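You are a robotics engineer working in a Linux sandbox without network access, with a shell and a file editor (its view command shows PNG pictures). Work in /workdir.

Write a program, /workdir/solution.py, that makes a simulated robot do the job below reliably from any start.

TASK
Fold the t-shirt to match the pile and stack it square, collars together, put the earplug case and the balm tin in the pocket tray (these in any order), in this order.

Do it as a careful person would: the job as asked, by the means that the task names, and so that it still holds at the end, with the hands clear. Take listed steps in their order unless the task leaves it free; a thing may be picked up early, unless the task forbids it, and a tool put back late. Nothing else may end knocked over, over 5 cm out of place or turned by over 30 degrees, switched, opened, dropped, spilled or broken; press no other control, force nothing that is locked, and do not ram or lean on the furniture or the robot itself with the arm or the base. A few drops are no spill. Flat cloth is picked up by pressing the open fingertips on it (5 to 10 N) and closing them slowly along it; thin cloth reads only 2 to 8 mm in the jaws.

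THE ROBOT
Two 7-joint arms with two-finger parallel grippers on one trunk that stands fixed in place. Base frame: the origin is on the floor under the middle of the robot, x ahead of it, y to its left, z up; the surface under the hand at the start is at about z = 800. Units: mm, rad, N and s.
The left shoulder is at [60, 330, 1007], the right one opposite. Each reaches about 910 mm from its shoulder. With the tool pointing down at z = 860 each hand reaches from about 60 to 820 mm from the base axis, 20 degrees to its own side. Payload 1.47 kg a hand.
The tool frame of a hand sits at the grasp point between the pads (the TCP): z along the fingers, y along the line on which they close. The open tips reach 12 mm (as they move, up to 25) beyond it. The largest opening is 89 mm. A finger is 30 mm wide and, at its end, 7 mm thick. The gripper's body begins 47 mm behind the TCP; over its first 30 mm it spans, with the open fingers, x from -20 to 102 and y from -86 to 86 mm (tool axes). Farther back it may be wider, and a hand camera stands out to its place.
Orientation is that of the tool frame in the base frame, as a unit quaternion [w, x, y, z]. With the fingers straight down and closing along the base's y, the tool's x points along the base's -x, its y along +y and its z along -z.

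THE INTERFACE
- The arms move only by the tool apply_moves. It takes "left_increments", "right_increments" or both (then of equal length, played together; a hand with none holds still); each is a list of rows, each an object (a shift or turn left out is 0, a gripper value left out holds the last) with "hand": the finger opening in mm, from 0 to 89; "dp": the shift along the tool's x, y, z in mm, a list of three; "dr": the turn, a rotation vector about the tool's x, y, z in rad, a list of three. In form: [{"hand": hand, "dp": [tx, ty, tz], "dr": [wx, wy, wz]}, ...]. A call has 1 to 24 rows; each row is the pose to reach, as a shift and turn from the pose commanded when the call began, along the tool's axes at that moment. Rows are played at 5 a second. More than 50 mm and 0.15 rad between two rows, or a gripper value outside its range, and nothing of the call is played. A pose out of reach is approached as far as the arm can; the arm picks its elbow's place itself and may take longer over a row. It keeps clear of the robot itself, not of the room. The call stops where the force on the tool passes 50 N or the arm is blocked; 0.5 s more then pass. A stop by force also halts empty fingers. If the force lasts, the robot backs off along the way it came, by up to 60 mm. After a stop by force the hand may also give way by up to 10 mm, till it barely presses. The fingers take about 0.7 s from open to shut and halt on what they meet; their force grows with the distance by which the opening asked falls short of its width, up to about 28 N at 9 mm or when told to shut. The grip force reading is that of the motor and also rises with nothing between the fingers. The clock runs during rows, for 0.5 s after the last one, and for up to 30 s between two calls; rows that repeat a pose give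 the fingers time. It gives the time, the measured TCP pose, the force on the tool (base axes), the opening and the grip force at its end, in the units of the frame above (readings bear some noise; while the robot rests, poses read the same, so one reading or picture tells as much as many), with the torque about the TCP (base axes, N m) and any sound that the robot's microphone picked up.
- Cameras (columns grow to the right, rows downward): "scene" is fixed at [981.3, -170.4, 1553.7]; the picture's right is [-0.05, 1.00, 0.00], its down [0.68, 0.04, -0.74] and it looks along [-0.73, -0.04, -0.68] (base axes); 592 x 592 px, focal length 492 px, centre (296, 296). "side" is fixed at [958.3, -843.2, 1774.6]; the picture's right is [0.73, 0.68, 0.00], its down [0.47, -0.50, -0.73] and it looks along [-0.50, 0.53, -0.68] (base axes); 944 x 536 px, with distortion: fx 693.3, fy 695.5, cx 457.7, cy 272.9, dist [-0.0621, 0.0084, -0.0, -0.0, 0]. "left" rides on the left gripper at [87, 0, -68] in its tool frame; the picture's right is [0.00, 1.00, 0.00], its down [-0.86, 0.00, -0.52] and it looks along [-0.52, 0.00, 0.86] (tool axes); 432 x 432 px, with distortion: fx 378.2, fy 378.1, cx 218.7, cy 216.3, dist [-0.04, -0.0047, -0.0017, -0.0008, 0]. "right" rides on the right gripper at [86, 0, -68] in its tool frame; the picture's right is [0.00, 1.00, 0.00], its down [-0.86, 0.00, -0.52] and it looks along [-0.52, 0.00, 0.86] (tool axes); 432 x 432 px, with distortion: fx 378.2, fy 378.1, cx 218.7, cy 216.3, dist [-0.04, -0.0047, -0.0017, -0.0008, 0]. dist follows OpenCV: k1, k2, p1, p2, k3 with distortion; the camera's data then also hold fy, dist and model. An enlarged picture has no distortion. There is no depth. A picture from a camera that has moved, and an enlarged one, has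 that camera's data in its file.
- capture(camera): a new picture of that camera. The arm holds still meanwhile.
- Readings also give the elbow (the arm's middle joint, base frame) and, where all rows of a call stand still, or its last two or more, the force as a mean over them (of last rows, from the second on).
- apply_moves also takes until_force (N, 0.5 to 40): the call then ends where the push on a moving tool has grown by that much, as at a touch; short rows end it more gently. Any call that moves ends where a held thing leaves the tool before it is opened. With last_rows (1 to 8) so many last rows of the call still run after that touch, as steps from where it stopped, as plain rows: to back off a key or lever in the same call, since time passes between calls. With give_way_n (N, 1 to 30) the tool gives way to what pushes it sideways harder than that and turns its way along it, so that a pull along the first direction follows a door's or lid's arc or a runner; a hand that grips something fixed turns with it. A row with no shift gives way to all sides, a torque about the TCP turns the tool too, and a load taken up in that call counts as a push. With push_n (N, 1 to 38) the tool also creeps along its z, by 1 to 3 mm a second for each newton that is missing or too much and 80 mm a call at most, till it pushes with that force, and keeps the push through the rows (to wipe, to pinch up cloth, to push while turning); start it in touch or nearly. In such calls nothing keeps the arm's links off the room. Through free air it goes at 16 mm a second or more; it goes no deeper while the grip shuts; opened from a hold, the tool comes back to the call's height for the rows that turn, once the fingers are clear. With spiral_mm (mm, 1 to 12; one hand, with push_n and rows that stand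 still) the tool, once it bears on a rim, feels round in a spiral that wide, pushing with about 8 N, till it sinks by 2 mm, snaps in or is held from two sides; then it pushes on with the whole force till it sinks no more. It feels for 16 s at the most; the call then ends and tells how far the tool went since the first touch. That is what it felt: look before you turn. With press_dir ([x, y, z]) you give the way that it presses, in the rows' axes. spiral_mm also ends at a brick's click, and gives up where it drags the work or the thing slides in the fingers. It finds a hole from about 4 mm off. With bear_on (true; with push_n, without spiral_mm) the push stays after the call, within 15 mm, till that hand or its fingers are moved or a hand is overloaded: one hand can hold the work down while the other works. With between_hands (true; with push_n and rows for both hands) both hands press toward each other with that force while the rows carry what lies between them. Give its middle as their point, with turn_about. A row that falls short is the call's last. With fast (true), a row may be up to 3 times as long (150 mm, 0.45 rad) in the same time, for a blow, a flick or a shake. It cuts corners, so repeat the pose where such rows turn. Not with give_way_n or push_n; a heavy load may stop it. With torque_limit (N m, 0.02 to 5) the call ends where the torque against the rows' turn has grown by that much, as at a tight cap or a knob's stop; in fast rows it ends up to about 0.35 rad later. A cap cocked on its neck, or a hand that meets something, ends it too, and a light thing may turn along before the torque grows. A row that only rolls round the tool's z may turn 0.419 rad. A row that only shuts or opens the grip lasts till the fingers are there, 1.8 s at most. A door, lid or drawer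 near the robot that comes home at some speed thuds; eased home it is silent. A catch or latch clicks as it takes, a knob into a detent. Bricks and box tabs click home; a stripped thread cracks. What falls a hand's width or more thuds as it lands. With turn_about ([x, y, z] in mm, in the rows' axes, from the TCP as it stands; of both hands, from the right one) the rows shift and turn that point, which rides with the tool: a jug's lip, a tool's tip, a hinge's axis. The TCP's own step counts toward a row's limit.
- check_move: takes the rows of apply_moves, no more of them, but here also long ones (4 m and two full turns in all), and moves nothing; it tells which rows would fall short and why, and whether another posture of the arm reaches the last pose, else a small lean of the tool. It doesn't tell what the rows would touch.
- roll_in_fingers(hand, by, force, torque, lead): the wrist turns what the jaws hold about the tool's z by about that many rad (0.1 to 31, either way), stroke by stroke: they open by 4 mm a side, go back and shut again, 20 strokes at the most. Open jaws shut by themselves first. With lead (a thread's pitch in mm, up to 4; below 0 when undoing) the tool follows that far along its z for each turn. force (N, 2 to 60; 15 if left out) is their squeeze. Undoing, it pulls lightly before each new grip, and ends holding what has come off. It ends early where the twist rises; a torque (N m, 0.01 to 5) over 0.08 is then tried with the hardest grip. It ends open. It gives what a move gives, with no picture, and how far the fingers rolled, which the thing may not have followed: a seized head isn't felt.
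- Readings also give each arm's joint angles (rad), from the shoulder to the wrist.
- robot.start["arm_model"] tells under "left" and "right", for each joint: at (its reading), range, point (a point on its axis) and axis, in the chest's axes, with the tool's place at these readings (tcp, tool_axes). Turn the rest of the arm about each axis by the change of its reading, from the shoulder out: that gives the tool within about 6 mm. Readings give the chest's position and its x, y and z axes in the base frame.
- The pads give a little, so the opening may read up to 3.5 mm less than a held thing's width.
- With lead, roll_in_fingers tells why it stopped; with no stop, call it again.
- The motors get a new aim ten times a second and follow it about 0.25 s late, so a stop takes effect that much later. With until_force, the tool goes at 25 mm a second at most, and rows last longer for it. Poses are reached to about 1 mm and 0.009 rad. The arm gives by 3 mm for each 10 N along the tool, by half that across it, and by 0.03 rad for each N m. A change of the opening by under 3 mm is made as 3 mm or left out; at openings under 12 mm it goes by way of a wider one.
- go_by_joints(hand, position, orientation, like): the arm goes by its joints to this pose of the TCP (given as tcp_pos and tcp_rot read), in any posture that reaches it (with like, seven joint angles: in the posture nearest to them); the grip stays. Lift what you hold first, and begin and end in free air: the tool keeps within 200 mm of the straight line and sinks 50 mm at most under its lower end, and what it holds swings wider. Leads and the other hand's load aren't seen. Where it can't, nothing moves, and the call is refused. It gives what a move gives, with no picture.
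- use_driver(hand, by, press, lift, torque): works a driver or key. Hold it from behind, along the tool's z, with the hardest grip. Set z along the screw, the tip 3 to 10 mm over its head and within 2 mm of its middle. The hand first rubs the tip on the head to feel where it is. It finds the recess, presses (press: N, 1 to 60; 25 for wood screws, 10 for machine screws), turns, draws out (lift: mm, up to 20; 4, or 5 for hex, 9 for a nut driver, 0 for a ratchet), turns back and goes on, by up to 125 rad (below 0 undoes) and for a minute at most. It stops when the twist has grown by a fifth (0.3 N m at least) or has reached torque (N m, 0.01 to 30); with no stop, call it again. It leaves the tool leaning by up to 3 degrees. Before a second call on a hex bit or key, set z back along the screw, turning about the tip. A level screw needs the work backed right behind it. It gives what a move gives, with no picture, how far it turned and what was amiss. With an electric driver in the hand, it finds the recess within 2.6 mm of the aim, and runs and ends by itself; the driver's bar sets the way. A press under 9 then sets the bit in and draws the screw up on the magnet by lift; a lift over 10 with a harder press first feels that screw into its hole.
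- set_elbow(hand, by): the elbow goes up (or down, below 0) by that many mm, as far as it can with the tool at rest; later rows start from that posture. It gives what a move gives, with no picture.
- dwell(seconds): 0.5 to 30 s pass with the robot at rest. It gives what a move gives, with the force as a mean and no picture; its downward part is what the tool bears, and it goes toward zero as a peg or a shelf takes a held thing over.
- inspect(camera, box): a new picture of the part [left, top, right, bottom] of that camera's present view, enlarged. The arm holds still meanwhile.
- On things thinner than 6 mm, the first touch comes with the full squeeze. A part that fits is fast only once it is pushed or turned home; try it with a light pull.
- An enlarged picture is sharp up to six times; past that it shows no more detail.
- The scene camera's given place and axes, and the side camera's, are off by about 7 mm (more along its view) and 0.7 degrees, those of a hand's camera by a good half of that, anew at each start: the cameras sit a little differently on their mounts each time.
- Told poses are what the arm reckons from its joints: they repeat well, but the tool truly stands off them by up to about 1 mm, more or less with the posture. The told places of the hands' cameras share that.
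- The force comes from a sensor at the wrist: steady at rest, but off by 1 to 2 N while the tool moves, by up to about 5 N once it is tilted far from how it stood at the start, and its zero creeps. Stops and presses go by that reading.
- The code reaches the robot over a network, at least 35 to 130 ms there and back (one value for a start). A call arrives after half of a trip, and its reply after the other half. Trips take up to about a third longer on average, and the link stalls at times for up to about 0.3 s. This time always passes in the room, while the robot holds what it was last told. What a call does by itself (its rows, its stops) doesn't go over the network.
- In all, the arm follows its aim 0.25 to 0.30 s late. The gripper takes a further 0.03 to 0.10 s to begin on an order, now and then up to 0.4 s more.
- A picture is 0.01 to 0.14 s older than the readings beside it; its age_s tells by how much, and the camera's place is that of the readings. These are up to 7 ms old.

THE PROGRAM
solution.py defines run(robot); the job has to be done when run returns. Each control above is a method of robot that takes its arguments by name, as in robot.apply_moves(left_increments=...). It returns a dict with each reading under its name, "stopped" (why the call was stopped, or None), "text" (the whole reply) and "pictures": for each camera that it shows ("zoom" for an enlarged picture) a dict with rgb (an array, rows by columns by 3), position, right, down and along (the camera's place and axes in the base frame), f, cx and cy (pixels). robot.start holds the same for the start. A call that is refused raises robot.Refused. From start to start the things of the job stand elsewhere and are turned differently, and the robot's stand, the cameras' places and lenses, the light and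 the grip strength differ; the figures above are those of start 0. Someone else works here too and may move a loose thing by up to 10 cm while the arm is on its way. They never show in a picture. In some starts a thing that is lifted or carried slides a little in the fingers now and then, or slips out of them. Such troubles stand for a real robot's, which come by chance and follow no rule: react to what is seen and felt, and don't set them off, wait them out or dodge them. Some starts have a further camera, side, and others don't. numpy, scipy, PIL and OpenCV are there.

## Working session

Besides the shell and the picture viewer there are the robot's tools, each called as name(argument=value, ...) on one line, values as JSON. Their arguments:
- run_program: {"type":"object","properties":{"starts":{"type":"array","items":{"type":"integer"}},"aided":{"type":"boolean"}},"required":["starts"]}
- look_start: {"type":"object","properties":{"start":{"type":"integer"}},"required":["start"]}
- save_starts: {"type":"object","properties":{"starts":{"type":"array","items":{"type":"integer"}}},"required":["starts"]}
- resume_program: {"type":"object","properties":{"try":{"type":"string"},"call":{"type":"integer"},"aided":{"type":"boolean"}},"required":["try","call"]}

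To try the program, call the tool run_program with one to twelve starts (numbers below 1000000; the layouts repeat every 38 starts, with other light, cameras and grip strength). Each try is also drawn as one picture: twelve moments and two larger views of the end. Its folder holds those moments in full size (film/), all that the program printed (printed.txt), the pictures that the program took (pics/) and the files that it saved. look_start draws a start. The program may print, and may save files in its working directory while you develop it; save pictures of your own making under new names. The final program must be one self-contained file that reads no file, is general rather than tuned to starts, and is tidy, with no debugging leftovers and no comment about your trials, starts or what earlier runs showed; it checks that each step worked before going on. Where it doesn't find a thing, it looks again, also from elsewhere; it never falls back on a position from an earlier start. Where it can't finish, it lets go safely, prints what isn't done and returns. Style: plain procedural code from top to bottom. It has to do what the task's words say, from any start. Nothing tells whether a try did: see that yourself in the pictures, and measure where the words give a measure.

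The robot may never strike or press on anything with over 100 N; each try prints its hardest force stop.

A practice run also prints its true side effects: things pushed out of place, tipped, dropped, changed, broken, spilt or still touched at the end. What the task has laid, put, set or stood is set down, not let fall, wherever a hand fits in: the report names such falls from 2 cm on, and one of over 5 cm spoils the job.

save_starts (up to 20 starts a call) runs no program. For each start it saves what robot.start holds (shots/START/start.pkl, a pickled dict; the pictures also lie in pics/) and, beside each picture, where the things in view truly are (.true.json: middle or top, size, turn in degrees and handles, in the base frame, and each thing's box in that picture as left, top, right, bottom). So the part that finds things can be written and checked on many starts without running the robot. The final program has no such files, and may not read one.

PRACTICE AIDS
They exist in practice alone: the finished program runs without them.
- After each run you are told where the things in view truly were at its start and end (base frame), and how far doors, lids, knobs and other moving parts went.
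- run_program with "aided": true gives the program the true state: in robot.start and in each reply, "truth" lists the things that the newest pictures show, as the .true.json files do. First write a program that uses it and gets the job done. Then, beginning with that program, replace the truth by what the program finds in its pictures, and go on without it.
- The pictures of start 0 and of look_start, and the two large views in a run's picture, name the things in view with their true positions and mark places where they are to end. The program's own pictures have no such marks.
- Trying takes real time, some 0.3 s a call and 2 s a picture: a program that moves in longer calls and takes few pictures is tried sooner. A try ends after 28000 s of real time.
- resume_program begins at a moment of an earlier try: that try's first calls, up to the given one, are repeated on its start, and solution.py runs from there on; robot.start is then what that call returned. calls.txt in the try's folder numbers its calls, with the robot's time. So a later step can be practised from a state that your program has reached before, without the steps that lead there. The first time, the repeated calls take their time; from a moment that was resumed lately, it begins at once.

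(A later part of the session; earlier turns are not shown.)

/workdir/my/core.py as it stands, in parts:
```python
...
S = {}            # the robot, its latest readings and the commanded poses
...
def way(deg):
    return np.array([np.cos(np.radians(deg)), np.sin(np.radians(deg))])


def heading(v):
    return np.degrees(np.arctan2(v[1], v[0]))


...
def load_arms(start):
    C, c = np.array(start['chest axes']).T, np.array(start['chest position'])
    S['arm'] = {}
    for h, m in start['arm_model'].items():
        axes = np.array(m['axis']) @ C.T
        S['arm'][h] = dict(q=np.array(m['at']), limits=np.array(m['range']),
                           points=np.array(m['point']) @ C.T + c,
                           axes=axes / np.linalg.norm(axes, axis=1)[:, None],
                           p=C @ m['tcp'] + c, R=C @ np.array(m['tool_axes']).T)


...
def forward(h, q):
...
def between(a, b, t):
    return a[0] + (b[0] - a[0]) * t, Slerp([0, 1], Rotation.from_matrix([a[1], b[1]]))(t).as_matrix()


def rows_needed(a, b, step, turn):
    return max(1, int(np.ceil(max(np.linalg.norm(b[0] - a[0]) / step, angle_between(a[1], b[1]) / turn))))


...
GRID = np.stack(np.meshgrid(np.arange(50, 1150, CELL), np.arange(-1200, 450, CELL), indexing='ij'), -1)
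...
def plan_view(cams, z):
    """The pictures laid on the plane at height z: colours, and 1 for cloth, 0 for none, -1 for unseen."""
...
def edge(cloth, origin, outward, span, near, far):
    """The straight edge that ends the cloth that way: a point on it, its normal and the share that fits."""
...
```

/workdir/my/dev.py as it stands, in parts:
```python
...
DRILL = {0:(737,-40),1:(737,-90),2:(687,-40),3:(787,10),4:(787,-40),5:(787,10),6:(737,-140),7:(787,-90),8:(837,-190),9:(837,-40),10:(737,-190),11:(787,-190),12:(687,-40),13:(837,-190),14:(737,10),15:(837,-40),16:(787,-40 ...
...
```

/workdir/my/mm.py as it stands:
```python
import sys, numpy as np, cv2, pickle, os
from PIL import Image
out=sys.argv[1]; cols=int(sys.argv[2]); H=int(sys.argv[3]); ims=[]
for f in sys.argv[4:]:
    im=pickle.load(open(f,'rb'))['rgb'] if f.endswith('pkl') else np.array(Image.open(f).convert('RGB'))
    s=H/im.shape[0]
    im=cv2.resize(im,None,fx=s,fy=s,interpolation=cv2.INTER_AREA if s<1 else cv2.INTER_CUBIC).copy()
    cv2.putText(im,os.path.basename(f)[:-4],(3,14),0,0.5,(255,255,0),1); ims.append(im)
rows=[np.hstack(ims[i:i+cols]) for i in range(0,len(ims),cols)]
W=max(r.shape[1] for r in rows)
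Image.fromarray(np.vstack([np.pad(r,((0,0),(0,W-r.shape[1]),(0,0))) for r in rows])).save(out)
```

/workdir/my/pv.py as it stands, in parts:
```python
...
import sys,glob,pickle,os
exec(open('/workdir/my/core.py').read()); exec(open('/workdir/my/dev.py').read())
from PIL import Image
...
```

run_program(starts=[8,46,13])

```text
start 8: the program ran to its end; ended at 306 s after 151 calls; force stops 4, the hardest at 61 N; side effects: none; picture: runs/013_start8/film.png
truly, at the start (base frame, mm): blue crew t-shirt middle [562.0, -656.0, 845.0], its own corners (two of the hem, then the upper outer ends) [[456.0, -671.0, 808.0], [573.0, -649.0, 801.0], [463.0, -728.0, 801.0], [486.0, -601.0, 801.0]], the middle of its top edge [692.0, -681.0, 803.0], 12% lying open; earplug case middle [593.0, -25.0, 810.0], turned -117.0 degrees; pocket tray top [479.0, -67.0, 804.0], turned -96.0 degrees; balm tin middle [596.0, -161.0, 810.0], turned -68.0 degrees; pocket tray middle [479.0, -67.0, 812.0], turned -96.0 degrees
truly, at the end (base frame, mm): blue crew t-shirt middle [562.0, -656.0, 845.0], its own corners (two of the hem, then the upper outer ends) [[456.0, -671.0, 808.0], [573.0, -649.0, 801.0], [463.0, -728.0, 801.0], [486.0, -601.0, 801.0]], the middle of its top edge [692.0, -681.0, 803.0], 12% lying open; earplug case middle [593.0, -25.0, 810.0], turned -117.0 degrees; pocket tray top [479.0, -67.0, 804.0], turned -96.0 degrees; balm tin middle [596.0, -161.0, 810.0], turned -68.0 degrees; pocket tray middle [479.0, -67.0, 812.0], turned -96.0 degrees; drill driver chuck middle [837.0, -190.0, 1007.0], turned to -0.0 degrees (shut 0.0, open 360.0)
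truly, parts that move: drill driver chuck turns from 0 (shut) to 360 (open) degrees: -0 at the start, -0 to -0 on the way, -0 at the end; drill driver battery release button slides from 0 (shut) to 4 (open) mm: -0 at the start, -0 to -0 on the way, -0 at the end; drill driver direction switch slides from 0 (shut) to 8 (open) mm: 0 at the start, 0 to 0 on the way, 0 at the end

start 46: the program ran to its end; ended at 335 s after 158 calls; force stops 2, the hardest at 72 N; side effects: none; picture: runs/013_start46/film.png
truly, at the start (base frame, mm): blue crew t-shirt middle [562.0, -656.0, 845.0], its own corners (two of the hem, then the upper outer ends) [[456.0, -671.0, 808.0], [573.0, -649.0, 801.0], [463.0, -728.0, 801.0], [486.0, -601.0, 801.0]], the middle of its top edge [692.0, -681.0, 803.0], 12% lying open; earplug case middle [593.0, -25.0, 810.0], turned -117.0 degrees; pocket tray top [479.0, -67.0, 804.0], turned -96.0 degrees; balm tin middle [596.0, -161.0, 810.0], turned -68.0 degrees
truly, at the end (base frame, mm): blue crew t-shirt middle [562.0, -656.0, 845.0], its own corners (two of the hem, then the upper outer ends) [[456.0, -671.0, 808.0], [573.0, -649.0, 801.0], [463.0, -728.0, 801.0], [486.0, -601.0, 801.0]], the middle of its top edge [692.0, -681.0, 803.0], 12% lying open; earplug case middle [593.0, -25.0, 810.0], turned -117.0 degrees; pocket tray top [479.0, -67.0, 804.0], turned -96.0 degrees; balm tin middle [596.0, -161.0, 810.0], turned -68.0 degrees; pocket tray middle [479.0, -67.0, 812.0], turned -96.0 degrees; drill driver chuck middle [837.0, -190.0, 1007.0], turned to -0.0 degrees (shut 0.0, open 360.0)
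truly, parts that move: drill driver chuck turns from 0 (shut) to 360 (open) degrees: -0 at the start, -0 to -0 on the way, -0 at the end; drill driver trigger slides from 0 (shut) to 8 (open) mm: -0 at the start, -0 to -0 on the way, -0 at the end; drill driver direction switch slides from 0 (shut) to 8 (open) mm: 0 at the start, 0 to 0 on the way, 0 at the end; drill driver battery release button slides from 0 (shut) to 4 (open) mm: -0 at the start, -0 to -0 on the way, -0 at the end

start 13: the program ran to its end; ended at 321 s after 154 calls; force stops 1, the hardest at 50 N; side effects: none; picture: runs/013_start13/film.png
truly, at the start (base frame, mm): blue crew t-shirt middle [504.0, -651.0, 845.0], its own corners (two of the hem, then the upper outer ends) [[396.0, -657.0, 808.0], [515.0, -644.0, 801.0], [399.0, -714.0, 801.0], [432.0, -590.0, 801.0]], the middle of its top edge [631.0, -684.0, 803.0], 11% lying open; earplug case middle [544.0, -30.0, 810.0], turned -94.0 degrees; pocket tray top [440.0, -30.0, 804.0], turned -98.0 degrees; balm tin middle [604.0, -113.0, 810.0], turned -81.0 degrees; pocket tray middle [440.0, -30.0, 812.0], turned -98.0 degrees
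truly, at the end (base frame, mm): blue crew t-shirt middle [504.0, -651.0, 845.0], its own corners (two of the hem, then the upper outer ends) [[396.0, -657.0, 808.0], [515.0, -644.0, 801.0], [399.0, -714.0, 801.0], [432.0, -590.0, 801.0]], the middle of its top edge [631.0, -684.0, 803.0], 11% lying open; earplug case middle [544.0, -30.0, 810.0], turned -94.0 degrees; pocket tray top [440.0, -30.0, 804.0], turned -98.0 degrees; balm tin middle [604.0, -113.0, 810.0], turned -81.0 degrees; pocket tray middle [440.0, -30.0, 812.0], turned -98.0 degrees
truly, parts that move: drill driver chuck turns from 0 (shut) to 360 (open) degrees: -0 at the start, -0 to -0 on the way, -0 at the end; drill driver trigger slides from 0 (shut) to 8 (open) mm: -0 at the start, -0 to -0 on the way, -0 at the end; drill driver direction switch slides from 0 (shut) to 8 (open) mm: 0 at the start, 0 to 0 on the way, 0 at the end; drill driver battery release button slides from 0 (shut) to 4 (open) mm: -0 at the start, -0 to -0 on the way, -0 at the end
```

```bash
cd /workdir; tail -12 runs/013_start8/log.txt | cut -c1-1200; python3 - <<'E'
import pickle,numpy as np,re
np.set_printoptions(precision=2,suppress=True,linewidth=200)
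for k in (8,46,13):
    o=pickle.load(open(f'/workdir/runs/013_start{k}/probe.pkl','rb'))
    n=0
    for r in o:
        t=r[9]
        if 'meet' in t: n+=1
        if 'limit' in t or 'blocked' in t: print(k,r[0],np.round(r[3]),np.round(r[5]),[l[:150] for l in t.split('\n') if 'limit' in l or 'blocked' in l])
    print(k,len(o),n)
o=pickle.load(open(f'/workdir/runs/013_start8/probe.pkl','rb'))
for r in o[:45]: print(r[0].ljust(6),np.round(r[3]),np.array(r[1]),np.round(r[5]),np.array(r[2]),re.findall(r'meet[^)]*',r[9])[:1])
E
```

```text
[444 278.6]     l[ 400.  101. 1080.] F[ 0.  0. -0.] g50.4 r[ 590. -230. 1045.] F[-0.  0.  0.] g0.0 
[456 287.1]     l[ 400.  199. 1080.] F[ 0.  0. -0.] g50.4 r[ 457. -331.  964.] F[ 0.  0. -0.] g50.4 
[464 291.1]     l[ 217. -315.  972.] F[-0.  0.  0.] g50.4 r[ 457. -331.  964.] F[0. 0. 0.] g50.4 
[467 292.5]     l[ 247. -186.  972.] F[-0.  0.  0.] g50.4 r[ 457. -331.  964.] F[ 0.  0. -0.] g50.4 
[471 294.7]     l[ 341. -226. 1015.] F[0. 0. 0.] g50.4 r[ 457. -331.  964.] F[0. 0. 0.] g50.4 
[474 296.7]     l[ 371.  -96. 1015.] F[0. 0. 0.] g50.4 r[ 457. -331.  964.] F[-0. -0. -0.] g50.4 
[477 299.1]     l[ 272. -270.  972.] F[ 0. -0.  0.] g0.0 r[ 457. -331.  964.] F[-0.  0. -0.] g50.4 
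[479 300.3]     l[ 302. -140.  971.] F[0. 0. 0.] g0.0 r[ 457. -331.  964.] F[0. 0. 0.] g50.4 
[482 301.8]     l[ 293. -245. 1044.] F[0. 1. 0.] g49.9 r[ 457. -331.  964.] F[0. 0. 0.] g50.4 
[485 303.8]     l[ 323. -116. 1043.] F[0. 0. 0.] g49.9 r[ 457. -331.  964.] F[ 0.  0. -0.] g50.4 
[488 305.8]     l[ 399.  101. 1080.] F[ 0.  0. -0.] g49.9 r[ 457. -331.  964.] F[ 0.  0. -0.] g50.4 
[490 305.8] dict_keys(['stopped', 'text', 'left hand would fall short', 'pictures']) left hand would fall short: row 2 (row 2: the arm is stretched; short by 635.0 mm and 0.0 rad; no clear posture reaches the last pose from here) {'stopped': None, 'left hand would fall short': 'row 2 (row 2: the arm is stretched; short by 635.0 mm and 0.0 rad; no clear posture reaches the last pose from here)'}
8 go [ 239. -360.  898.] [ 479. -475. 1029.] ['stopped in row 7 (left hand): the arm was blocked (arm near the other arm); the commanded pose is now the measured one']
8 go [ 363. -142.  975.] [ 406. -206. 1014.] ['stopped in row 10 (right hand): the force on the tool passed its limit at 54 N (the readings are from after the stop) (hand on the other arm); the com']
8 go [ 379. -202.  979.] [ 413. -227. 1012.] ['stopped in row 7 (right hand): the force on the tool passed its limit at 59 N (the readings are from after the stop) (hand on the other arm); the comm']
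8 go [390. -70. 999.] [ 426. -178. 1052.] ['stopped in row 9 (left hand): the force on the tool passed its limit at 61 N (the readings are from after the stop) (hand on the other arm); the comma']
8 go [ 359. -160. 1064.] [ 432. -199. 1050.] ['stopped in row 5 (right hand): the force on the tool passed its limit at 56 N (the readings are from after the stop) (hand on the other arm); the comm']
8 149 26
46 go [ 410. -225.  995.] [ 437. -294. 1044.] ['stopped in row 12 (left hand): the force on the tool passed its limit at 72 N (the readings are from after the stop) (hand on the other arm); the comm']
46 go [ 355. -339.  990.] [ 442. -295. 1046.] ['stopped in row 6 (left hand): the force on the tool passed its limit at 50 N (the readings are from after the stop); the commanded pose is now the mea']
46 155 18
13 go [ 293. -204. 1052.] [ 680. -287. 1120.] ['stopped in row 11 (left hand): the arm was blocked (arm near the other arm); the commanded pose is now the measured one']
13 go [ 358.  -31. 1010.] [ 399.  -88. 1004.] ['stopped in row 5 (right hand): the force on the tool passed its limit at 50 N (the readings are from after the stop) (hand on the other arm); the comm']
13 152 20
swing  [ 400.  200. 1080.] [ 0.43 -0.56 -0.13  2.29  0.11  1.21 -0.76] [ 393. -519. 1084.] [-1.19 -0.39  0.54  2.03  0.2   1.45  2.44] []
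swing  [ 400.  200. 1080.] [ 0.43 -0.56 -0.13  2.29  0.11  1.22 -0.77] [ 478.  -56. 1016.] [ 0.24 -0.07  0.18  2.06  0.51  1.01 -1.4 ] []
elbow  [ 400.  200. 1080.] [ 0.43 -0.56 -0.13  2.29  0.11  1.22 -0.77] [ 478.  -56. 1016.] [-1.26 -0.72  1.3   1.99  1.15  1.51 -1.79] []
hand   [ 400.  200. 1080.] [ 0.43 -0.56 -0.13  2.29  0.11  1.22 -0.77] [ 478.  -56. 1016.] [-1.26 -0.72  1.3   1.99  1.15  1.51 -1.78] []
go     [ 332. -152. 1028.] [ 0.68 -0.03  0.35  2.05  0.14  0.72 -0.35] [ 478.  -56. 1016.] [-1.26 -0.72  1.3   1.99  1.15  1.51 -1.78] ['meet the other arm; short by 36.0 mm and 0.035 rad']
back   [ 363.  -22. 1028.] [ 0.61 -0.32  0.17  2.32  0.34  0.78 -0.71] [ 478.  -56. 1016.] [-1.26 -0.72  1.3   1.99  1.15  1.51 -1.78] []
go     [ 361. -341.  935.] [ 1.11  0.57  0.03  1.65 -0.59  0.24  0.36] [ 478.  -56. 1016.] [-1.26 -0.72  1.3   1.99  1.15  1.51 -1.78] []
back   [ 393. -211.  936.] [ 0.91  0.28  0.05  2.11 -0.6   0.02  0.26] [ 478.  -56. 1016.] [-1.26 -0.72  1.3   1.99  1.15  1.51 -1.78] []
go     [ 382. -429.  962.] [ 0.94  0.99  0.46  0.9  -0.41  0.69 -0.4 ] [ 478.  -56. 1016.] [-1.26 -0.72  1.3   1.99  1.15  1.51 -1.78] []
back   [ 393. -376.  961.] [ 0.77  0.78  0.49  1.29 -0.4   0.53 -0.41] [ 478.  -56. 1016.] [-1.26 -0.72  1.3   1.99  1.15  1.51 -1.78] ['meet the other arm; short by 33.0 mm and 0.0 rad']
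go     [ 391. -374.  961.] [ 0.78  0.77  0.49  1.3  -0.4   0.53 -0.4 ] [ 478.  -56. 1016.] [-1.26 -0.72  1.3   1.99  1.15  1.51 -1.78] ['meet the other arm; short by 36.0 mm and 0.122 rad']
back   [ 391. -374.  961.] [ 0.78  0.77  0.49  1.3  -0.4   0.53 -0.4 ] [ 478.  -56. 1016.] [-1.26 -0.72  1.3   1.99  1.15  1.51 -1.78] ['meet the other arm; short by 44.0 mm and 0.0 rad']
back   [ 391. -374.  961.] [ 0.78  0.77  0.49  1.3  -0.4   0.53 -0.4 ] [ 478.  -56. 1016.] [-1.26 -0.72  1.3   1.99  1.15  1.51 -1.78] ['meet the other arm; short by 44.0 mm and 0.07 rad']
swing  [ 400.  200. 1080.] [ 0.43 -0.56 -0.14  2.29  0.11  1.21 -0.76] [ 478.  -56. 1016.] [-1.26 -0.72  1.3   1.99  1.15  1.51 -1.78] []
swing  [ 400.  200. 1080.] [ 0.43 -0.56 -0.13  2.29  0.11  1.21 -0.76] [ 479. -475. 1029.] [-0.59  0.01  0.08  1.86  0.33  1.46 -2.15] []
hand   [ 400.  200. 1080.] [ 0.43 -0.56 -0.13  2.29  0.11  1.21 -0.76] [ 479. -475. 1029.] [-0.59  0.01  0.08  1.85  0.33  1.47 -2.14] []
go     [ 209. -162. 1038.] [ 0.5  -0.29  0.83  2.23 -0.25  0.64 -0.22] [ 479. -475. 1029.] [-0.59  0.01  0.08  1.85  0.33  1.47 -2.14] []
back   [ 240.  -32. 1038.] [ 0.76 -0.69  0.42  2.62  0.01  0.63 -0.58] [ 479. -475. 1029.] [-0.59  0.01  0.08  1.85  0.33  1.47 -2.14] []
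go     [ 350. -377.  979.] [ 0.83  0.79  0.55  1.15 -0.42  0.82  0.  ] [ 479. -475. 1029.] [-0.59  0.01  0.08  1.86  0.33  1.47 -2.14] []
back   [ 379. -248.  978.] [ 0.42  0.42  0.7   1.76 -0.23  0.59 -0.18] [ 479. -475. 1029.] [-0.59  0.01  0.08  1.86  0.33  1.47 -2.14] []
go     [ 313. -248.  934.] [ 0.46  0.35  0.69  2.06 -0.43  0.21 -0.3 ] [ 479. -474. 1029.] [-0.59  0.01  0.08  1.86  0.33  1.47 -2.14] []
back   [ 343. -118.  933.] [-0.71  0.2   1.69  2.44  0.04  0.13 -0.86] [ 479. -474. 1029.] [-0.59  0.01  0.08  1.86  0.33  1.47 -2.14] []
go     [ 239. -360.  898.] [ 0.95  0.65  0.45  1.59 -0.57  0.51  0.23] [ 479. -475. 1029.] [-0.59  0.01  0.08  1.86  0.33  1.47 -2.14] ['meet the other arm; short by 28.0 mm and 0.035 rad']
back   [ 271. -230.  899.] [ 0.62  0.3   0.58  2.13 -0.43  0.28  0.06] [ 479. -475. 1029.] [-0.59  0.01  0.08  1.86  0.33  1.47 -2.14] []
back   [ 400.   99. 1080.] [ 0.15 -0.44  0.31  2.18  0.3   1.18 -0.69] [ 479. -475. 1029.] [-0.59  0.01  0.08  1.86  0.33  1.47 -2.14] []
swing  [ 400.  200. 1080.] [ 0.43 -0.56 -0.14  2.29  0.11  1.21 -0.77] [ 479. -475. 1029.] [-0.59  0.01  0.08  1.86  0.33  1.47 -2.14] []
swing  [ 400.  199. 1080.] [ 0.43 -0.56 -0.14  2.29  0.11  1.22 -0.76] [ 401. -183. 1016.] [ 0.13 -0.45  0.02  2.4   0.51  1.17 -1.63] []
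hand   [ 400.  199. 1080.] [ 0.43 -0.56 -0.14  2.29  0.11  1.22 -0.76] [ 401. -183. 1016.] [ 0.13 -0.45  0.02  2.4   0.51  1.17 -1.63] []
go     [ 363. -142.  975.] [ 0.69  0.08  0.26  2.05  0.31  0.7  -0.66] [ 406. -206. 1014.] [ 0.12 -0.43 -0.07  2.41  0.55  1.19 -1.75] ['meet the other arm; short by 15.0 mm and 0.017 rad']
back   [394.  -9. 980.] [ 0.56 -0.16  0.13  2.26  0.41  0.82 -0.95] [ 406. -205. 1014.] [ 0.11 -0.44 -0.05  2.41  0.54  1.19 -1.72] []
go     [ 296. -161. 1042.] [ 0.79 -0.18  0.3   2.29  0.77  0.4  -1.02] [ 406. -205. 1014.] [ 0.11 -0.44 -0.05  2.41  0.54  1.19 -1.72] []
back   [ 325.  -31. 1042.] [ 0.73 -0.49  0.07  2.53  0.84  0.62 -1.27] [ 406. -205. 1014.] [ 0.11 -0.44 -0.05  2.41  0.54  1.19 -1.72] []
go     [ 379. -202.  979.] [ 0.7   0.17  0.33  2.06  0.46  0.33 -1.  ] [ 413. -227. 1012.] [ 0.1  -0.39 -0.14  2.39  0.59  1.23 -1.84] ['meet the other arm; short by 27.0 mm and 0.035 rad']
back   [409. -69. 984.] [ 0.55 -0.1   0.24  2.29  0.72  0.5  -1.37] [ 413. -227. 1011.] [ 0.1  -0.41 -0.12  2.4   0.57  1.21 -1.81] []
go     [ 240. -334. 1017.] [ 1.05  0.45  0.49  1.57 -1.03  0.9   0.71] [ 413. -227. 1011.] [ 0.1  -0.41 -0.13  2.4   0.57  1.21 -1.81] []
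back   [ 270. -205. 1017.] [ 0.83  0.01  0.47  2.11 -0.89  0.6   0.64] [ 413. -227. 1011.] [ 0.1  -0.41 -0.13  2.4   0.57  1.21 -1.81] []
back   [ 400.  101. 1081.] [ 0.82 -0.44 -0.24  2.2   0.01  1.13 -0.46] [ 413. -227. 1011.] [ 0.1  -0.41 -0.13  2.4   0.57  1.21 -1.81] []
swing  [ 400.  200. 1079.] [ 0.44 -0.56 -0.14  2.29  0.11  1.21 -0.77] [ 413. -227. 1011.] [ 0.1  -0.41 -0.13  2.4   0.57  1.21 -1.81] []
swing  [ 400.  200. 1080.] [ 0.44 -0.56 -0.14  2.29  0.11  1.22 -0.76] [ 576. -382.  957.] [-0.01  0.17  0.01  1.88 -0.28  1.11  1.69] []
hand   [ 400.  200. 1080.] [ 0.44 -0.56 -0.14  2.29  0.11  1.22 -0.76] [ 576. -381.  957.] [-0.01  0.17  0.01  1.88 -0.28  1.11  1.69] []
go     [ 277. -314. 1014.] [ 0.7   0.42  0.75  1.7  -1.11  0.75  1.02] [ 576. -381.  957.] [-0.01  0.17  0.01  1.88 -0.28  1.11  1.69] ['meet the other arm; short by 36.0 mm and 0.035 rad']
back   [ 305. -185. 1013.] [ 0.39 -0.06  0.76  2.22 -0.74  0.37  0.77] [ 576. -382.  957.] [-0.01  0.17  0.01  1.88 -0.28  1.11  1.69] []
go     [ 312. -352.  922.] [ 0.74  0.66  0.64  1.68 -1.9   0.58  1.42] [ 576. -381.  957.] [-0.01  0.17  0.01  1.88 -0.28  1.11  1.69] []
back   [ 343. -222.  920.] [ 0.48  0.33  0.64  2.08 -2.18  0.39  1.76] [ 576. -382.  957.] [-0.01  0.17  0.01  1.88 -0.28  1.11  1.69] []
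go     [ 321. -250. 1031.] [-0.05  0.34  1.19  2.07 -0.81  0.15  0.47] [ 576. -381.  957.] [-0.01  0.17  0.01  1.88 -0.28  1.11  1.69] []
```

```bash
cd /workdir; cat > my/fit.py <<'E'
import pickle,numpy as np,re
exec(open('/workdir/my/core.py').read())
np.set_printoptions(precision=0,suppress=True,linewidth=200)
st=pickle.load(open('/workdir/shots/8/start.pkl','rb')); load_arms(st)
def frames(h,q):
    p,R,P,A=forward(h,q)
    F=P[4]+A[4]*((P[3]-P[4])@A[4]); J=P[6]-97*R[:,2]
    return dict(B=P[0]-[0,0,260],S=P[0],U=P[2],E=P[3],F=F,W=P[4],J=J,G=P[6],T=p,a2=A[1],a4=A[3],a6=A[5],x=R[:,0],y=R[:,1],z=R[:,2])
NAMES=['base','sh','upper','elbow','fore1','fore2','wrist','j7','hand']
def caps(f,x):
    r=x[:9]; s1,s2,e1,e2,w1,w2,fo,uo=x[9:17]
    mid=f['F']+0.45*(f['W']-f['F'])
    return np.array([[f['B'],f['S']],[f['S']-s1*f['a2'],f['S']+s2*f['a2']],[f['S']+uo*f['a2'],f['U']],[f['E']-e1*f['a4'],f['E']+e2*f['a4']],[f['F'],mid],[mid,f['W']+fo*f['a6']],[f['W']-w1*f['a6'],f['W']+w2*f['a6']],[f['J'],f['G']],[f['G'],f['T']-70*f['z']]]),r
t=np.linspace(0,1,9)[:,None,None]
def clear(fl,fr,x):
    a,r=caps(fl,x); b,_=caps(fr,x)
    pa=(a[:,0]*(1-t)+a[:,1]*t)  # 9,n,3
    d=b[:,1]-b[:,0]; w=pa[:,:,None]-b[:,0]; s=np.clip((w*d).sum(-1)/((d*d).sum(-1)+1e-9),0,1)
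    D=np.linalg.norm(w-s[...,None]*d,axis=-1).min(0)-r[:,None]-r[None]
    return D
if __name__=='__main__':
    data=[]
    for k in (8,46,13):
        for r in pickle.load(open(f'/workdir/runs/013_start{k}/probe.pkl','rb')):
            if 'limit' in r[9]: continue
            data.append(('meet the other' in r[9],frames('left',np.array(r[1])),frames('right',np.array(r[2])),r))
    x0=np.array([75,70,65,65,60,55,60,60,70,40,40,40,40,20,20,0,0.])
    data=[d for d in data if clear(d[1],d[2],x0).min()<90 or d[0]]
    def loss(x):
        L=0
        for b,fl,fr,_ in data:
            c=clear(fl,fr,x).min()
            L+= np.log1p((max(c-12,0)/10)**2+(min(c,0)/10)**2) if b else np.log1p((min(c-5,0)/10)**2)
        return L+1e-3*((x-x0)**2).sum()
    from scipy.optimize import minimize
    res=minimize(loss,x0,method='Powell',options=dict(maxfev=2500,xtol=1,ftol=1e-3)); x=res.x; print(x,res.fun,len(data))
    rows=[]
    for b,fl,fr,r in data:
        D=clear(fl,fr,x); i,j=np.unravel_index(D.argmin(),D.shape); rows.append((D.min(),b,NAMES[i],NAMES[j]))
    print(' | '.join('%.0f%s %s-%s'%(c,'*' if b else '',i,j) for c,b,i,j in sorted(rows) if b or c<15))
E
time python3 my/fit.py
```

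```text
[ 75.  75.  72.  56. -20.  53.  46.  33.  51.  27.  73.  52.  37.  20.  16. -23.  30.] 32.51347843725888 192
-12* hand-elbow | -11* hand-upper | -9* j7-fore2 | -8* j7-elbow | -8* hand-elbow | -7* hand-sh | -6* hand-hand | -5* j7-elbow | -5* hand-upper | -4* j7-elbow | -4* fore2-upper | -3* j7-fore2 | -3* j7-fore2 | -3* j7-fore2 | -3 hand-hand | -2* hand-elbow | -2* j7-fore2 | -0* j7-elbow | 0* j7-elbow | 0 fore2-fore2 | 0* hand-hand | 1* hand-hand | 2* hand-hand | 2* hand-hand | 2 hand-sh | 3* j7-elbow | 4 hand-sh | 4* wrist-fore2 | 4* wrist-fore2 | 4 hand-elbow | 5* wrist-fore2 | 5 fore2-elbow | 5* j7-upper | 5* j7-elbow | 5* j7-fore2 | 6* fore2-fore2 | 7* fore2-fore2 | 7* fore2-fore2 | 7* hand-upper | 7* hand-hand | 7 hand-sh | 8* fore2-fore2 | 8 fore2-fore2 | 8 hand-sh | 8* j7-upper | 10* hand-upper | 11 hand-sh | 12* hand-upper | 12* hand-upper | 14* hand-elbow | 14* hand-upper | 15* hand-elbow | 15* hand-elbow | 16* hand-fore2 | 18* hand-sh | 19* hand-sh | 19* j7-fore2 | 19* hand-upper | 19* j7-fore2 | 19* j7-elbow | 20* hand-elbow | 20* j7-fore2 | 24* j7-fore2 | 30* hand-elbow | 37* hand-upper | 42* hand-fore2 | 45* hand-upper | 57* hand-elbow
real	0m34.748s
user	0m34.237s
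sys	0m0.154s
```

```bash
cd /workdir; cat > my/fit2.py <<'E'
exec(open('/workdir/my/fit.py').read().split("if __name__")[0])
np.set_printoptions(precision=2,suppress=True,linewidth=200)
def follow(h,q,a,b,W=np.ones(7),k=0,rest=np.zeros(7),n=None):
    n=n or rows_needed(a,b,45,0.135)*2; q=q.copy()
    for i in range(n):
        p,R=between(a,b,(i+1)/n)
        for it in range(2):
            pq,Rq,P,A=forward(h,q)
            e=np.r_[(p-pq)/1000,Rotation.from_matrix(R@Rq.T).as_rotvec()]; J=np.r_[np.cross(A,pq-P).T/1000,A.T]
            Ji=(W[:,None]*J.T)@np.linalg.inv(J@(W[:,None]*J.T)+1e-5*np.eye(6)); q+=Ji@e
            if it==0: q+=(np.eye(7)-Ji@J)@(k*(rest-q))
    return q
segs=[]
for k in (8,46,13):
    o=pickle.load(open(f'/workdir/runs/013_start{k}/probe.pkl','rb'))
    for a,b in zip(o,o[1:]):
        if b[0] in('go','back') and 'meet' not in b[9] and 'stopped' not in b[9] and 'reach' not in b[9]:
            qa,qb=np.array(a[1]),np.array(b[1]); segs.append((qa,qb,forward('left',qa)[:2],forward('left',qb)[:2]))
segs=segs[:70]; print(len(segs))
def ev(**kw):
    e=[np.linalg.norm(forward('left',follow('left',qa,a,b,**kw))[2][3]-forward('left',qb)[2][3]) for qa,qb,a,b in segs]; return np.percentile(e,[50,75,90,100])
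print('plain',ev())
mid=S['arm']['left']['limits'].mean(1)
for k in (0.01,0.03): print('mid',k,ev(k=k,rest=mid))
st0=np.array(st['left_joint angles'])
for k in (0.01,0.03): print('start',k,ev(k=k,rest=st0))
print('W',ev(W=np.array([.5,.5,.7,.7,1,1,1])),ev(W=np.array([1,1,1,1,.5,.5,.5])))
E
time python3 my/fit2.py
```

```text
70
plain [ 0.54  2.27  4.01 21.75]
mid 0.01 [ 0.58  1.96  6.63 22.03]
mid 0.03 [ 1.75  5.63 12.2  26.92]
start 0.01 [ 2.36  3.98 10.46 22.15]
start 0.03 [ 7.1  11.11 23.12 40.29]
W [ 3.64  7.91 10.03 83.77] [ 5.11 11.07 18.27 44.78]
real	0m3.384s
user	0m3.442s
sys	0m0.073s
```

```bash
cd /workdir; ls shots/0/pics; python3 my/mm.py my/m1.png 8 190 $(for k in $(seq 0 37); do ls shots/$k/pics/*scene.png; done)
```

```text
000_left.json
000_left.png
000_left.true.json
000_right.json
000_right.png
000_right.true.json
000_scene.json
000_scene.png
000_scene.true.json
000_side.json
000_side.png
000_side.true.json
```

View /workdir/my/m1.png

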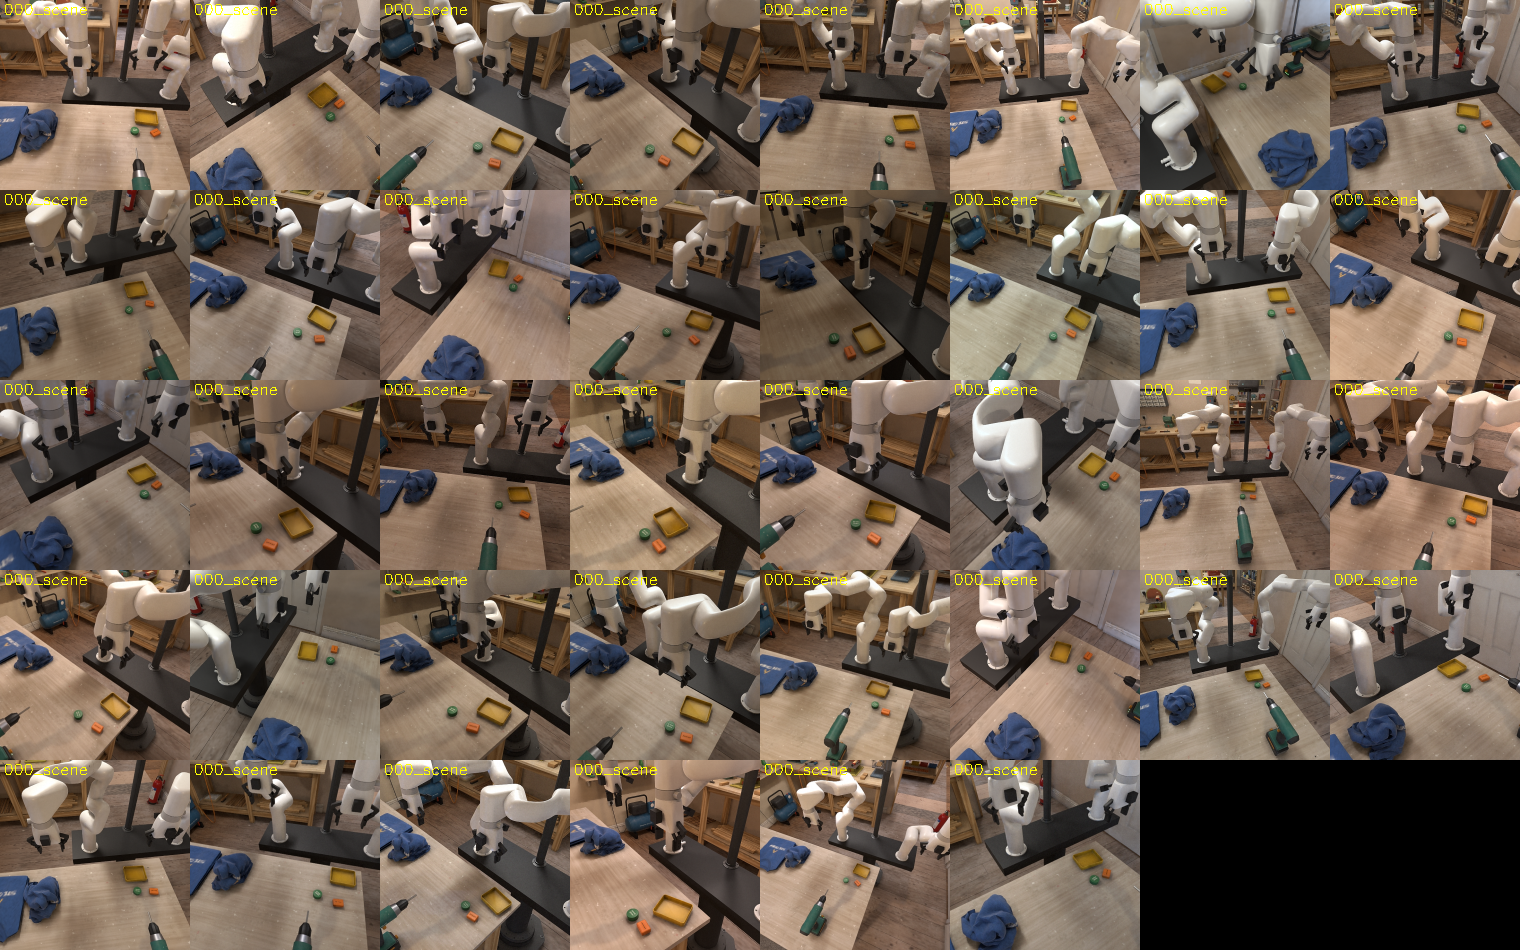

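```bash
cd /workdir; python3 - <<'E'
import json,glob,numpy as np
exec(open('my/core.py').read()); exec(open('my/dev.py').read())
rows=[]
for k in range(38):
    T={}
    for f in glob.glob(f'shots/{k}/pics/*.true.json'):
        for t in json.load(open(f))['things']:
            if 'centre' in t: T[t['name']+('%d'%t['centre'][2] if 'folded' in t['name'] else '')]=t
    o=np.array(DRILL[k])-[480,0]
    tr=T['pocket tray']; c=np.array(tr['centre'][:2])-o; cs=[c+a*65*way(tr['yaw'])+b*50*way(tr['yaw']+90) for a in(1,-1) for b in(1,-1)]
    pile=[(np.array(t['centre'][:2])-o,t['yaw']+90) for n,t in sorted(T.items()) if 'folded' in n]
    rows.append((o[1],o[0],k,'tray vmin %.0f u %.0f'%(min(p[1] for p in cs),c[0]),'tin',np.array(T['balm tin']['centre'][:2])-o,'case',np.array(T['earplug case']['centre'][:2])-o,'pile',*[f'{p} {y:.0f}' for p,y in pile]))
for r in sorted(rows,key=lambda r:r[:3]): print(*r)
E
```

```text
Traceback (most recent call last):
  File "<stdin>", line 10, in <module>
KeyError: 'pocket tray'
```

```bash
cd /workdir; python3 - <<'E'
import json,glob,numpy as np
exec(open('my/core.py').read()); exec(open('my/dev.py').read())
rows=[]
for k in range(38):
    T={}
    for f in glob.glob(f'shots/{k}/pics/*.true.json'):
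        for t in json.load(open(f))['things']:
            if 'centre' in t: T[t['name']+('%d'%t['centre'][2] if 'folded' in t['name'] else '')]=t
    o=np.array(DRILL[k])-[480,0]
    s=''
    if 'pocket tray' in T:
        tr=T['pocket tray']; c=np.array(tr['centre'][:2])-o; cs=[c+a*65*way(tr['yaw'])+b*50*way(tr['yaw']+90) for a in(1,-1) for b in(1,-1)]
        s='tray vmin %.0f u %.0f'%(min(p[1] for p in cs),c[0])
    pile=[(np.array(t['centre'][:2])-o,t['yaw']+90) for n,t in sorted(T.items()) if 'folded' in n]
    rows.append((o[1],o[0],k,s,*[f"{n[-4:]} {np.array(T[n]['centre'][:2])-o}" for n in ('balm tin','earplug case') if n in T],'pile',*[f'{p} {y:.0f}' for p,y in pile]))
for r in sorted(rows,key=lambda r:r[:3]): print(*r)
E
```

```text
-190 257 10 tray vmin 62 u 116  tin [249.  40.] case [247. 117.] pile
-190 307 11 tray vmin 75 u 81  tin [237.  32.] case [213. 173.] pile
-190 307 18 tray vmin 76 u 115  tin [214.  31.] case [251. 176.] pile
-190 307 19 tray vmin 22 u 123  tin [241.  80.] case [229. 158.] pile
-190 307 37 tray vmin 35 u 100  tin [220.  44.] case [223. 121.] pile
-190 357 8 tray vmin 53 u 122  tin [239.  29.] case [236. 165.] pile
-190 357 13 tray vmin 89 u 83  tin [247.  77.] case [187. 160.] pile
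-190 357 22   tin [200.  56.] case [211. 138.] pile
-140 257 6 tray vmin 64 u 111  tin [254.  32.] case [223. 180.] pile
-140 257 29   tin [247.  17.] case [233. 115.] pile
-140 257 32 tray vmin -9 u 115  tin [229.  44.] case [242. 137.] pile
-140 257 34 tray vmin 97 u 89  tin [217.  80.] case [236. 148.] pile
-140 307 24 tray vmin 94 u 73  tin [240.  63.] case [222. 176.] pile
-140 307 25 tray vmin 24 u 105  tin [241.  75.] case [240. 172.] pile
-140 307 28 tray vmin -29 u 83  tin [216.  68.] case [241. 143.] pile
-140 307 36   tin [237.  80.] case [222. 178.] pile
-90 257 1 tray vmin 37 u 113  tin [226.  50.] case [201. 138.] pile
-90 257 17 tray vmin 46 u 102  tin [240.  41.] case [244. 142.] pile
-90 257 20 tray vmin 28 u 106  tin [234.  63.] case [242. 164.] pile
-90 307 7 tray vmin 42 u 104  tin [219.  29.] case [226. 177.] pile
-90 357 30   tin [218.  82.] case [238. 147.] pile
-40 207 2 tray vmin 86 u 109  tin [220.  65.] case [248. 173.] pile
-40 207 12 tray vmin 71 u 100  tin [227.  70.] case [203. 163.] pile
-40 207 23 tray vmin 92 u 97  tin [236.  57.] case [194. 152.] pile
-40 207 31 tray vmin 31 u 77  tin [232.  36.] case [242. 163.] pile
-40 257 0 tray vmin 64 u 98  tin [199.  57.] case [204. 168.] pile
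-40 257 21 tray vmin 63 u 92  tin [211.  56.] case [222. 139.] pile [ 249. -673.] -1 [ 243. -667.] 2
-40 307 4 tray vmin 95 u 116  tin [238.  71.] case [253. 176.] pile
-40 307 16 tray vmin 70 u 119  tin [228.  56.] case [221. 150.] pile
-40 307 26 tray vmin 73 u 110  tin [250.  29.] case [238. 153.] pile
-40 307 33 tray vmin 89 u 80  tin [217.  34.] case [241. 135.] pile
-40 307 35 tray vmin 73 u 100  tin [238.  82.] case [233. 154.] pile
-40 357 9 tray vmin 45 u 84  tin [222.  34.] case [203. 143.] pile
-40 357 15 tray vmin 69 u 103  tin [241.  70.] case [236. 142.] pile
10 207 27 tray vmin 40 u 102  tin [244.  67.] case [241. 149.] pile
10 257 14 tray vmin 74 u 113  tin [236.  53.] case [240. 177.] pile
10 307 3 tray vmin 79 u 85  tin [251.  62.] case [236. 148.] pile
10 307 5 tray vmin 78 u 91  tin [219.  64.] case [218. 151.] pile
```

```bash
cd /workdir; cat > my/t4.py <<'E'
import pickle,glob
exec(open('/workdir/my/core.py').read()); exec(open('/workdir/my/dev.py').read())
np.set_printoptions(precision=1,suppress=True,linewidth=200)
def emblem(rgb, cloth, near, radius=130):
    r, g, b = np.moveaxis(rgb.astype(np.float32), -1, 0)
    inside = (cv2.erode((cloth == 1).astype(np.uint8), np.ones((9, 9), np.uint8)) > 0) & (np.linalg.norm(GRID - near, axis=-1) < radius)
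    ground = np.median(r[inside])
    printed = inside & (r > 1.6 * ground + 20)
    peak = printed & (b < 0.72 * r)
    words = printed & (b > 0.85 * r)
    if peak.sum() < 25 or words.sum() < 100: return None
    p, w = GRID[peak].mean(0), GRID[words]
    axis = np.linalg.eigh(np.cov(w.T))[1][:, 0]
    axis *= np.sign(axis @ (p - w.mean(0)))
    return p, w.mean(0), heading(axis), peak.sum(), words.sum()
for r in sorted(glob.glob('/workdir/runs/011_*')):
    for pat,z in (('*_lay2_right',806),('*drag_right',838)):
        fs=sorted(glob.glob(f'{r}/{pat}.pkl'))
        if not fs: continue
        cams=[pickle.load(open(f,'rb')) for f in (fs[:2] if z==806 else fs[:1])]
        rgb,cloth=plan_view(cams,z)
        if z==806:
            t=[t for t in cams[-1]['truth'] if t['name'].startswith('blue crew')]
            if not t: continue
            t=t[0]; e=emblem(rgb,cloth,np.array(t['centre'][:2]),200)
            if e: print(r[-7:],'shirt',e,'neck rel', (np.array(t['neck'][:2])-e[0])@np.array([way(e[2]),way(e[2]+90)]).T,'words rel',(e[1]-e[0])@np.array([way(e[2]),way(e[2]+90)]).T)
        else:
            t=sorted([(x['centre'][2],x['centre'][:2],x['yaw']+90) for x in cams[0]['truth'] if 'folded' in x['name']])
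            e=emblem(rgb,cloth,np.array(t[-1][1]))
            th=t[-1][2]; M=np.array([way(th),way(th+90)]).T
            if e: print(r[-7:],'   pile',t,'peak',(e[0]-t[-1][1])@M,'words',(e[1]-t[-1][1])@M,'dth %.1f'%(e[2]-th),e[3:])
            c=np.array(t[-1][1]); L=edge(cloth,c,th+90,(-120,130),60,260); R=edge(cloth,c,th-90,(-130,120),60,260); H=edge(cloth,c,th+180,(-110,110),80,280)
            print('           edges L %.0f %.1f R %.0f %.1f H %.0f %.1f'%((L[0]-c)@way(th+90),L[1]-90-th,(R[0]-c)@way(th+90),R[1]+90-th,(H[0]-c)@way(th),H[1]-180-th),'lower',(np.array(t[0][1])-c)@M,t[0][2]-th,'cam',(cams[0]['position'][:2]-c)@M)
E
python3 my/t4.py
```

```text
start38 shirt (array([ 499.7, -262.6]), array([ 459. , -276.2]), np.float64(10.487039924041165), np.int64(153), np.int64(803)) neck rel [177.8  -7.9] words rel [-42.5  -6. ]
start38    pile [(809.0, [515.0, -738.0], 4.0), (829.0, [510.0, -737.0], 6.0)] peak [-17.4   0.8] words [-58.7  -3.5] dth 0.2 (np.int64(131), np.int64(1024))
           edges L 136 2.0 R -136 -2.0 H -175 -1.6 lower [ 4.9 -1.5] -2.0 cam [-60.4  20.3]
start39 shirt (array([ 485.4, -324.8]), array([ 442.1, -338.3]), np.float64(5.434454252003489), np.int64(147), np.int64(500)) neck rel [182.8  -6.5] words rel [-44.4  -9.3]
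start42 shirt (array([ 552.2, -268.8]), array([ 509.4, -280.8]), np.float64(8.977525213381643), np.int64(154), np.int64(900)) neck rel [178.3   2. ] words rel [-44.1  -5.2]
start42    pile [(809.0, [547.0, -768.0], -7.0), (829.0, [543.0, -755.0], -4.0)] peak [-22.8  -1.1] words [-64.4  -5.1] dth -0.7 (np.int64(146), np.int64(1033))
           edges L 132 1.0 R -136 -2.5 H -179 -2.1 lower [  4.9 -12.7] -3.0 cam [-49.7  26.4]
start46 shirt (array([ 562.7, -424.2]), array([ 522. , -433.6]), np.float64(8.780076701594389), np.int64(163), np.int64(896)) neck rel [184.6   1.1] words rel [-41.6  -3.1]
start46    pile [(809.0, [581.0, -919.0], -1.0), (829.0, [575.0, -913.0], 2.0)] peak [-23.7  -1.2] words [-66.6  -3.5] dth -0.2 (np.int64(163), np.int64(1031))
           edges L 135 1.5 R -139 -1.9 H -183 -1.4 lower [ 5.8 -6.2] -3.0 cam [-39.9  54.9]
start47 shirt (array([ 610.7, -259.2]), array([ 575.8, -286.1]), np.float64(31.963144420617166), np.int64(152), np.int64(830)) neck rel [181.6  -2.3] words rel [-43.8  -4.4]
start47    pile [(809.0, [606.0, -749.0], -3.0), (829.0, [600.0, -741.0], 0.0)] peak [-18.7  -3.2] words [-60.7  -8.7] dth -0.7 (np.int64(133), np.int64(1013))
           edges L 131 1.7 R -141 -3.0 H -176 -2.3 lower [ 6. -8.] -3.0 cam [-53.7  14.4]
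start50 shirt (array([ 515.5, -203.7]), array([ 485.4, -235.8]), np.float64(43.03291863870723), np.int64(165), np.int64(824)) neck rel [123.5  -6.3] words rel [-43.9  -2.9]
start52 shirt (array([ 552.9, -167.6]), array([ 520.6, -198. ]), np.float64(39.94097665858253), np.int64(154), np.int64(797)) neck rel [165.7   1.6] words rel [-44.3  -2.5]
start52    pile [(809.0, [514.0, -711.0], -13.0), (829.0, [511.0, -703.0], -10.0)] peak [-22.1  -2.4] words [-64.4 -11.3] dth -1.2 (np.int64(140), np.int64(945))
           edges L 132 1.0 R -140 -2.7 H -180 -2.5 lower [ 4.3 -7.4] -3.0 cam [-65.2  18.6]
start62 shirt (array([ 564.1, -366.2]), array([ 521.3, -375.6]), np.float64(9.874648562816517), np.int64(166), np.int64(903)) neck rel [181.4   5.1] words rel [-43.8  -1.9]
start62    pile [(809.0, [562.0, -867.0], 1.0), (829.0, [557.0, -862.0], 4.0)] peak [-23.2  -3.5] words [-65.3  -5. ] dth -0.6 (np.int64(157), np.int64(996))
           edges L 129 1.2 R -138 -2.4 H -179 -2.6 lower [ 4.6 -5.3] -3.0 cam [-56.7  41.7]
```

```bash
cd /workdir; python3 my/mm.py my/m1.png 5 300 runs/011_*/p02*; python3 my/mm.py my/m2.png 4 380 runs/011_start{38,39,42,46,47,62}/p0[34]*
```

```text
(no output)
```

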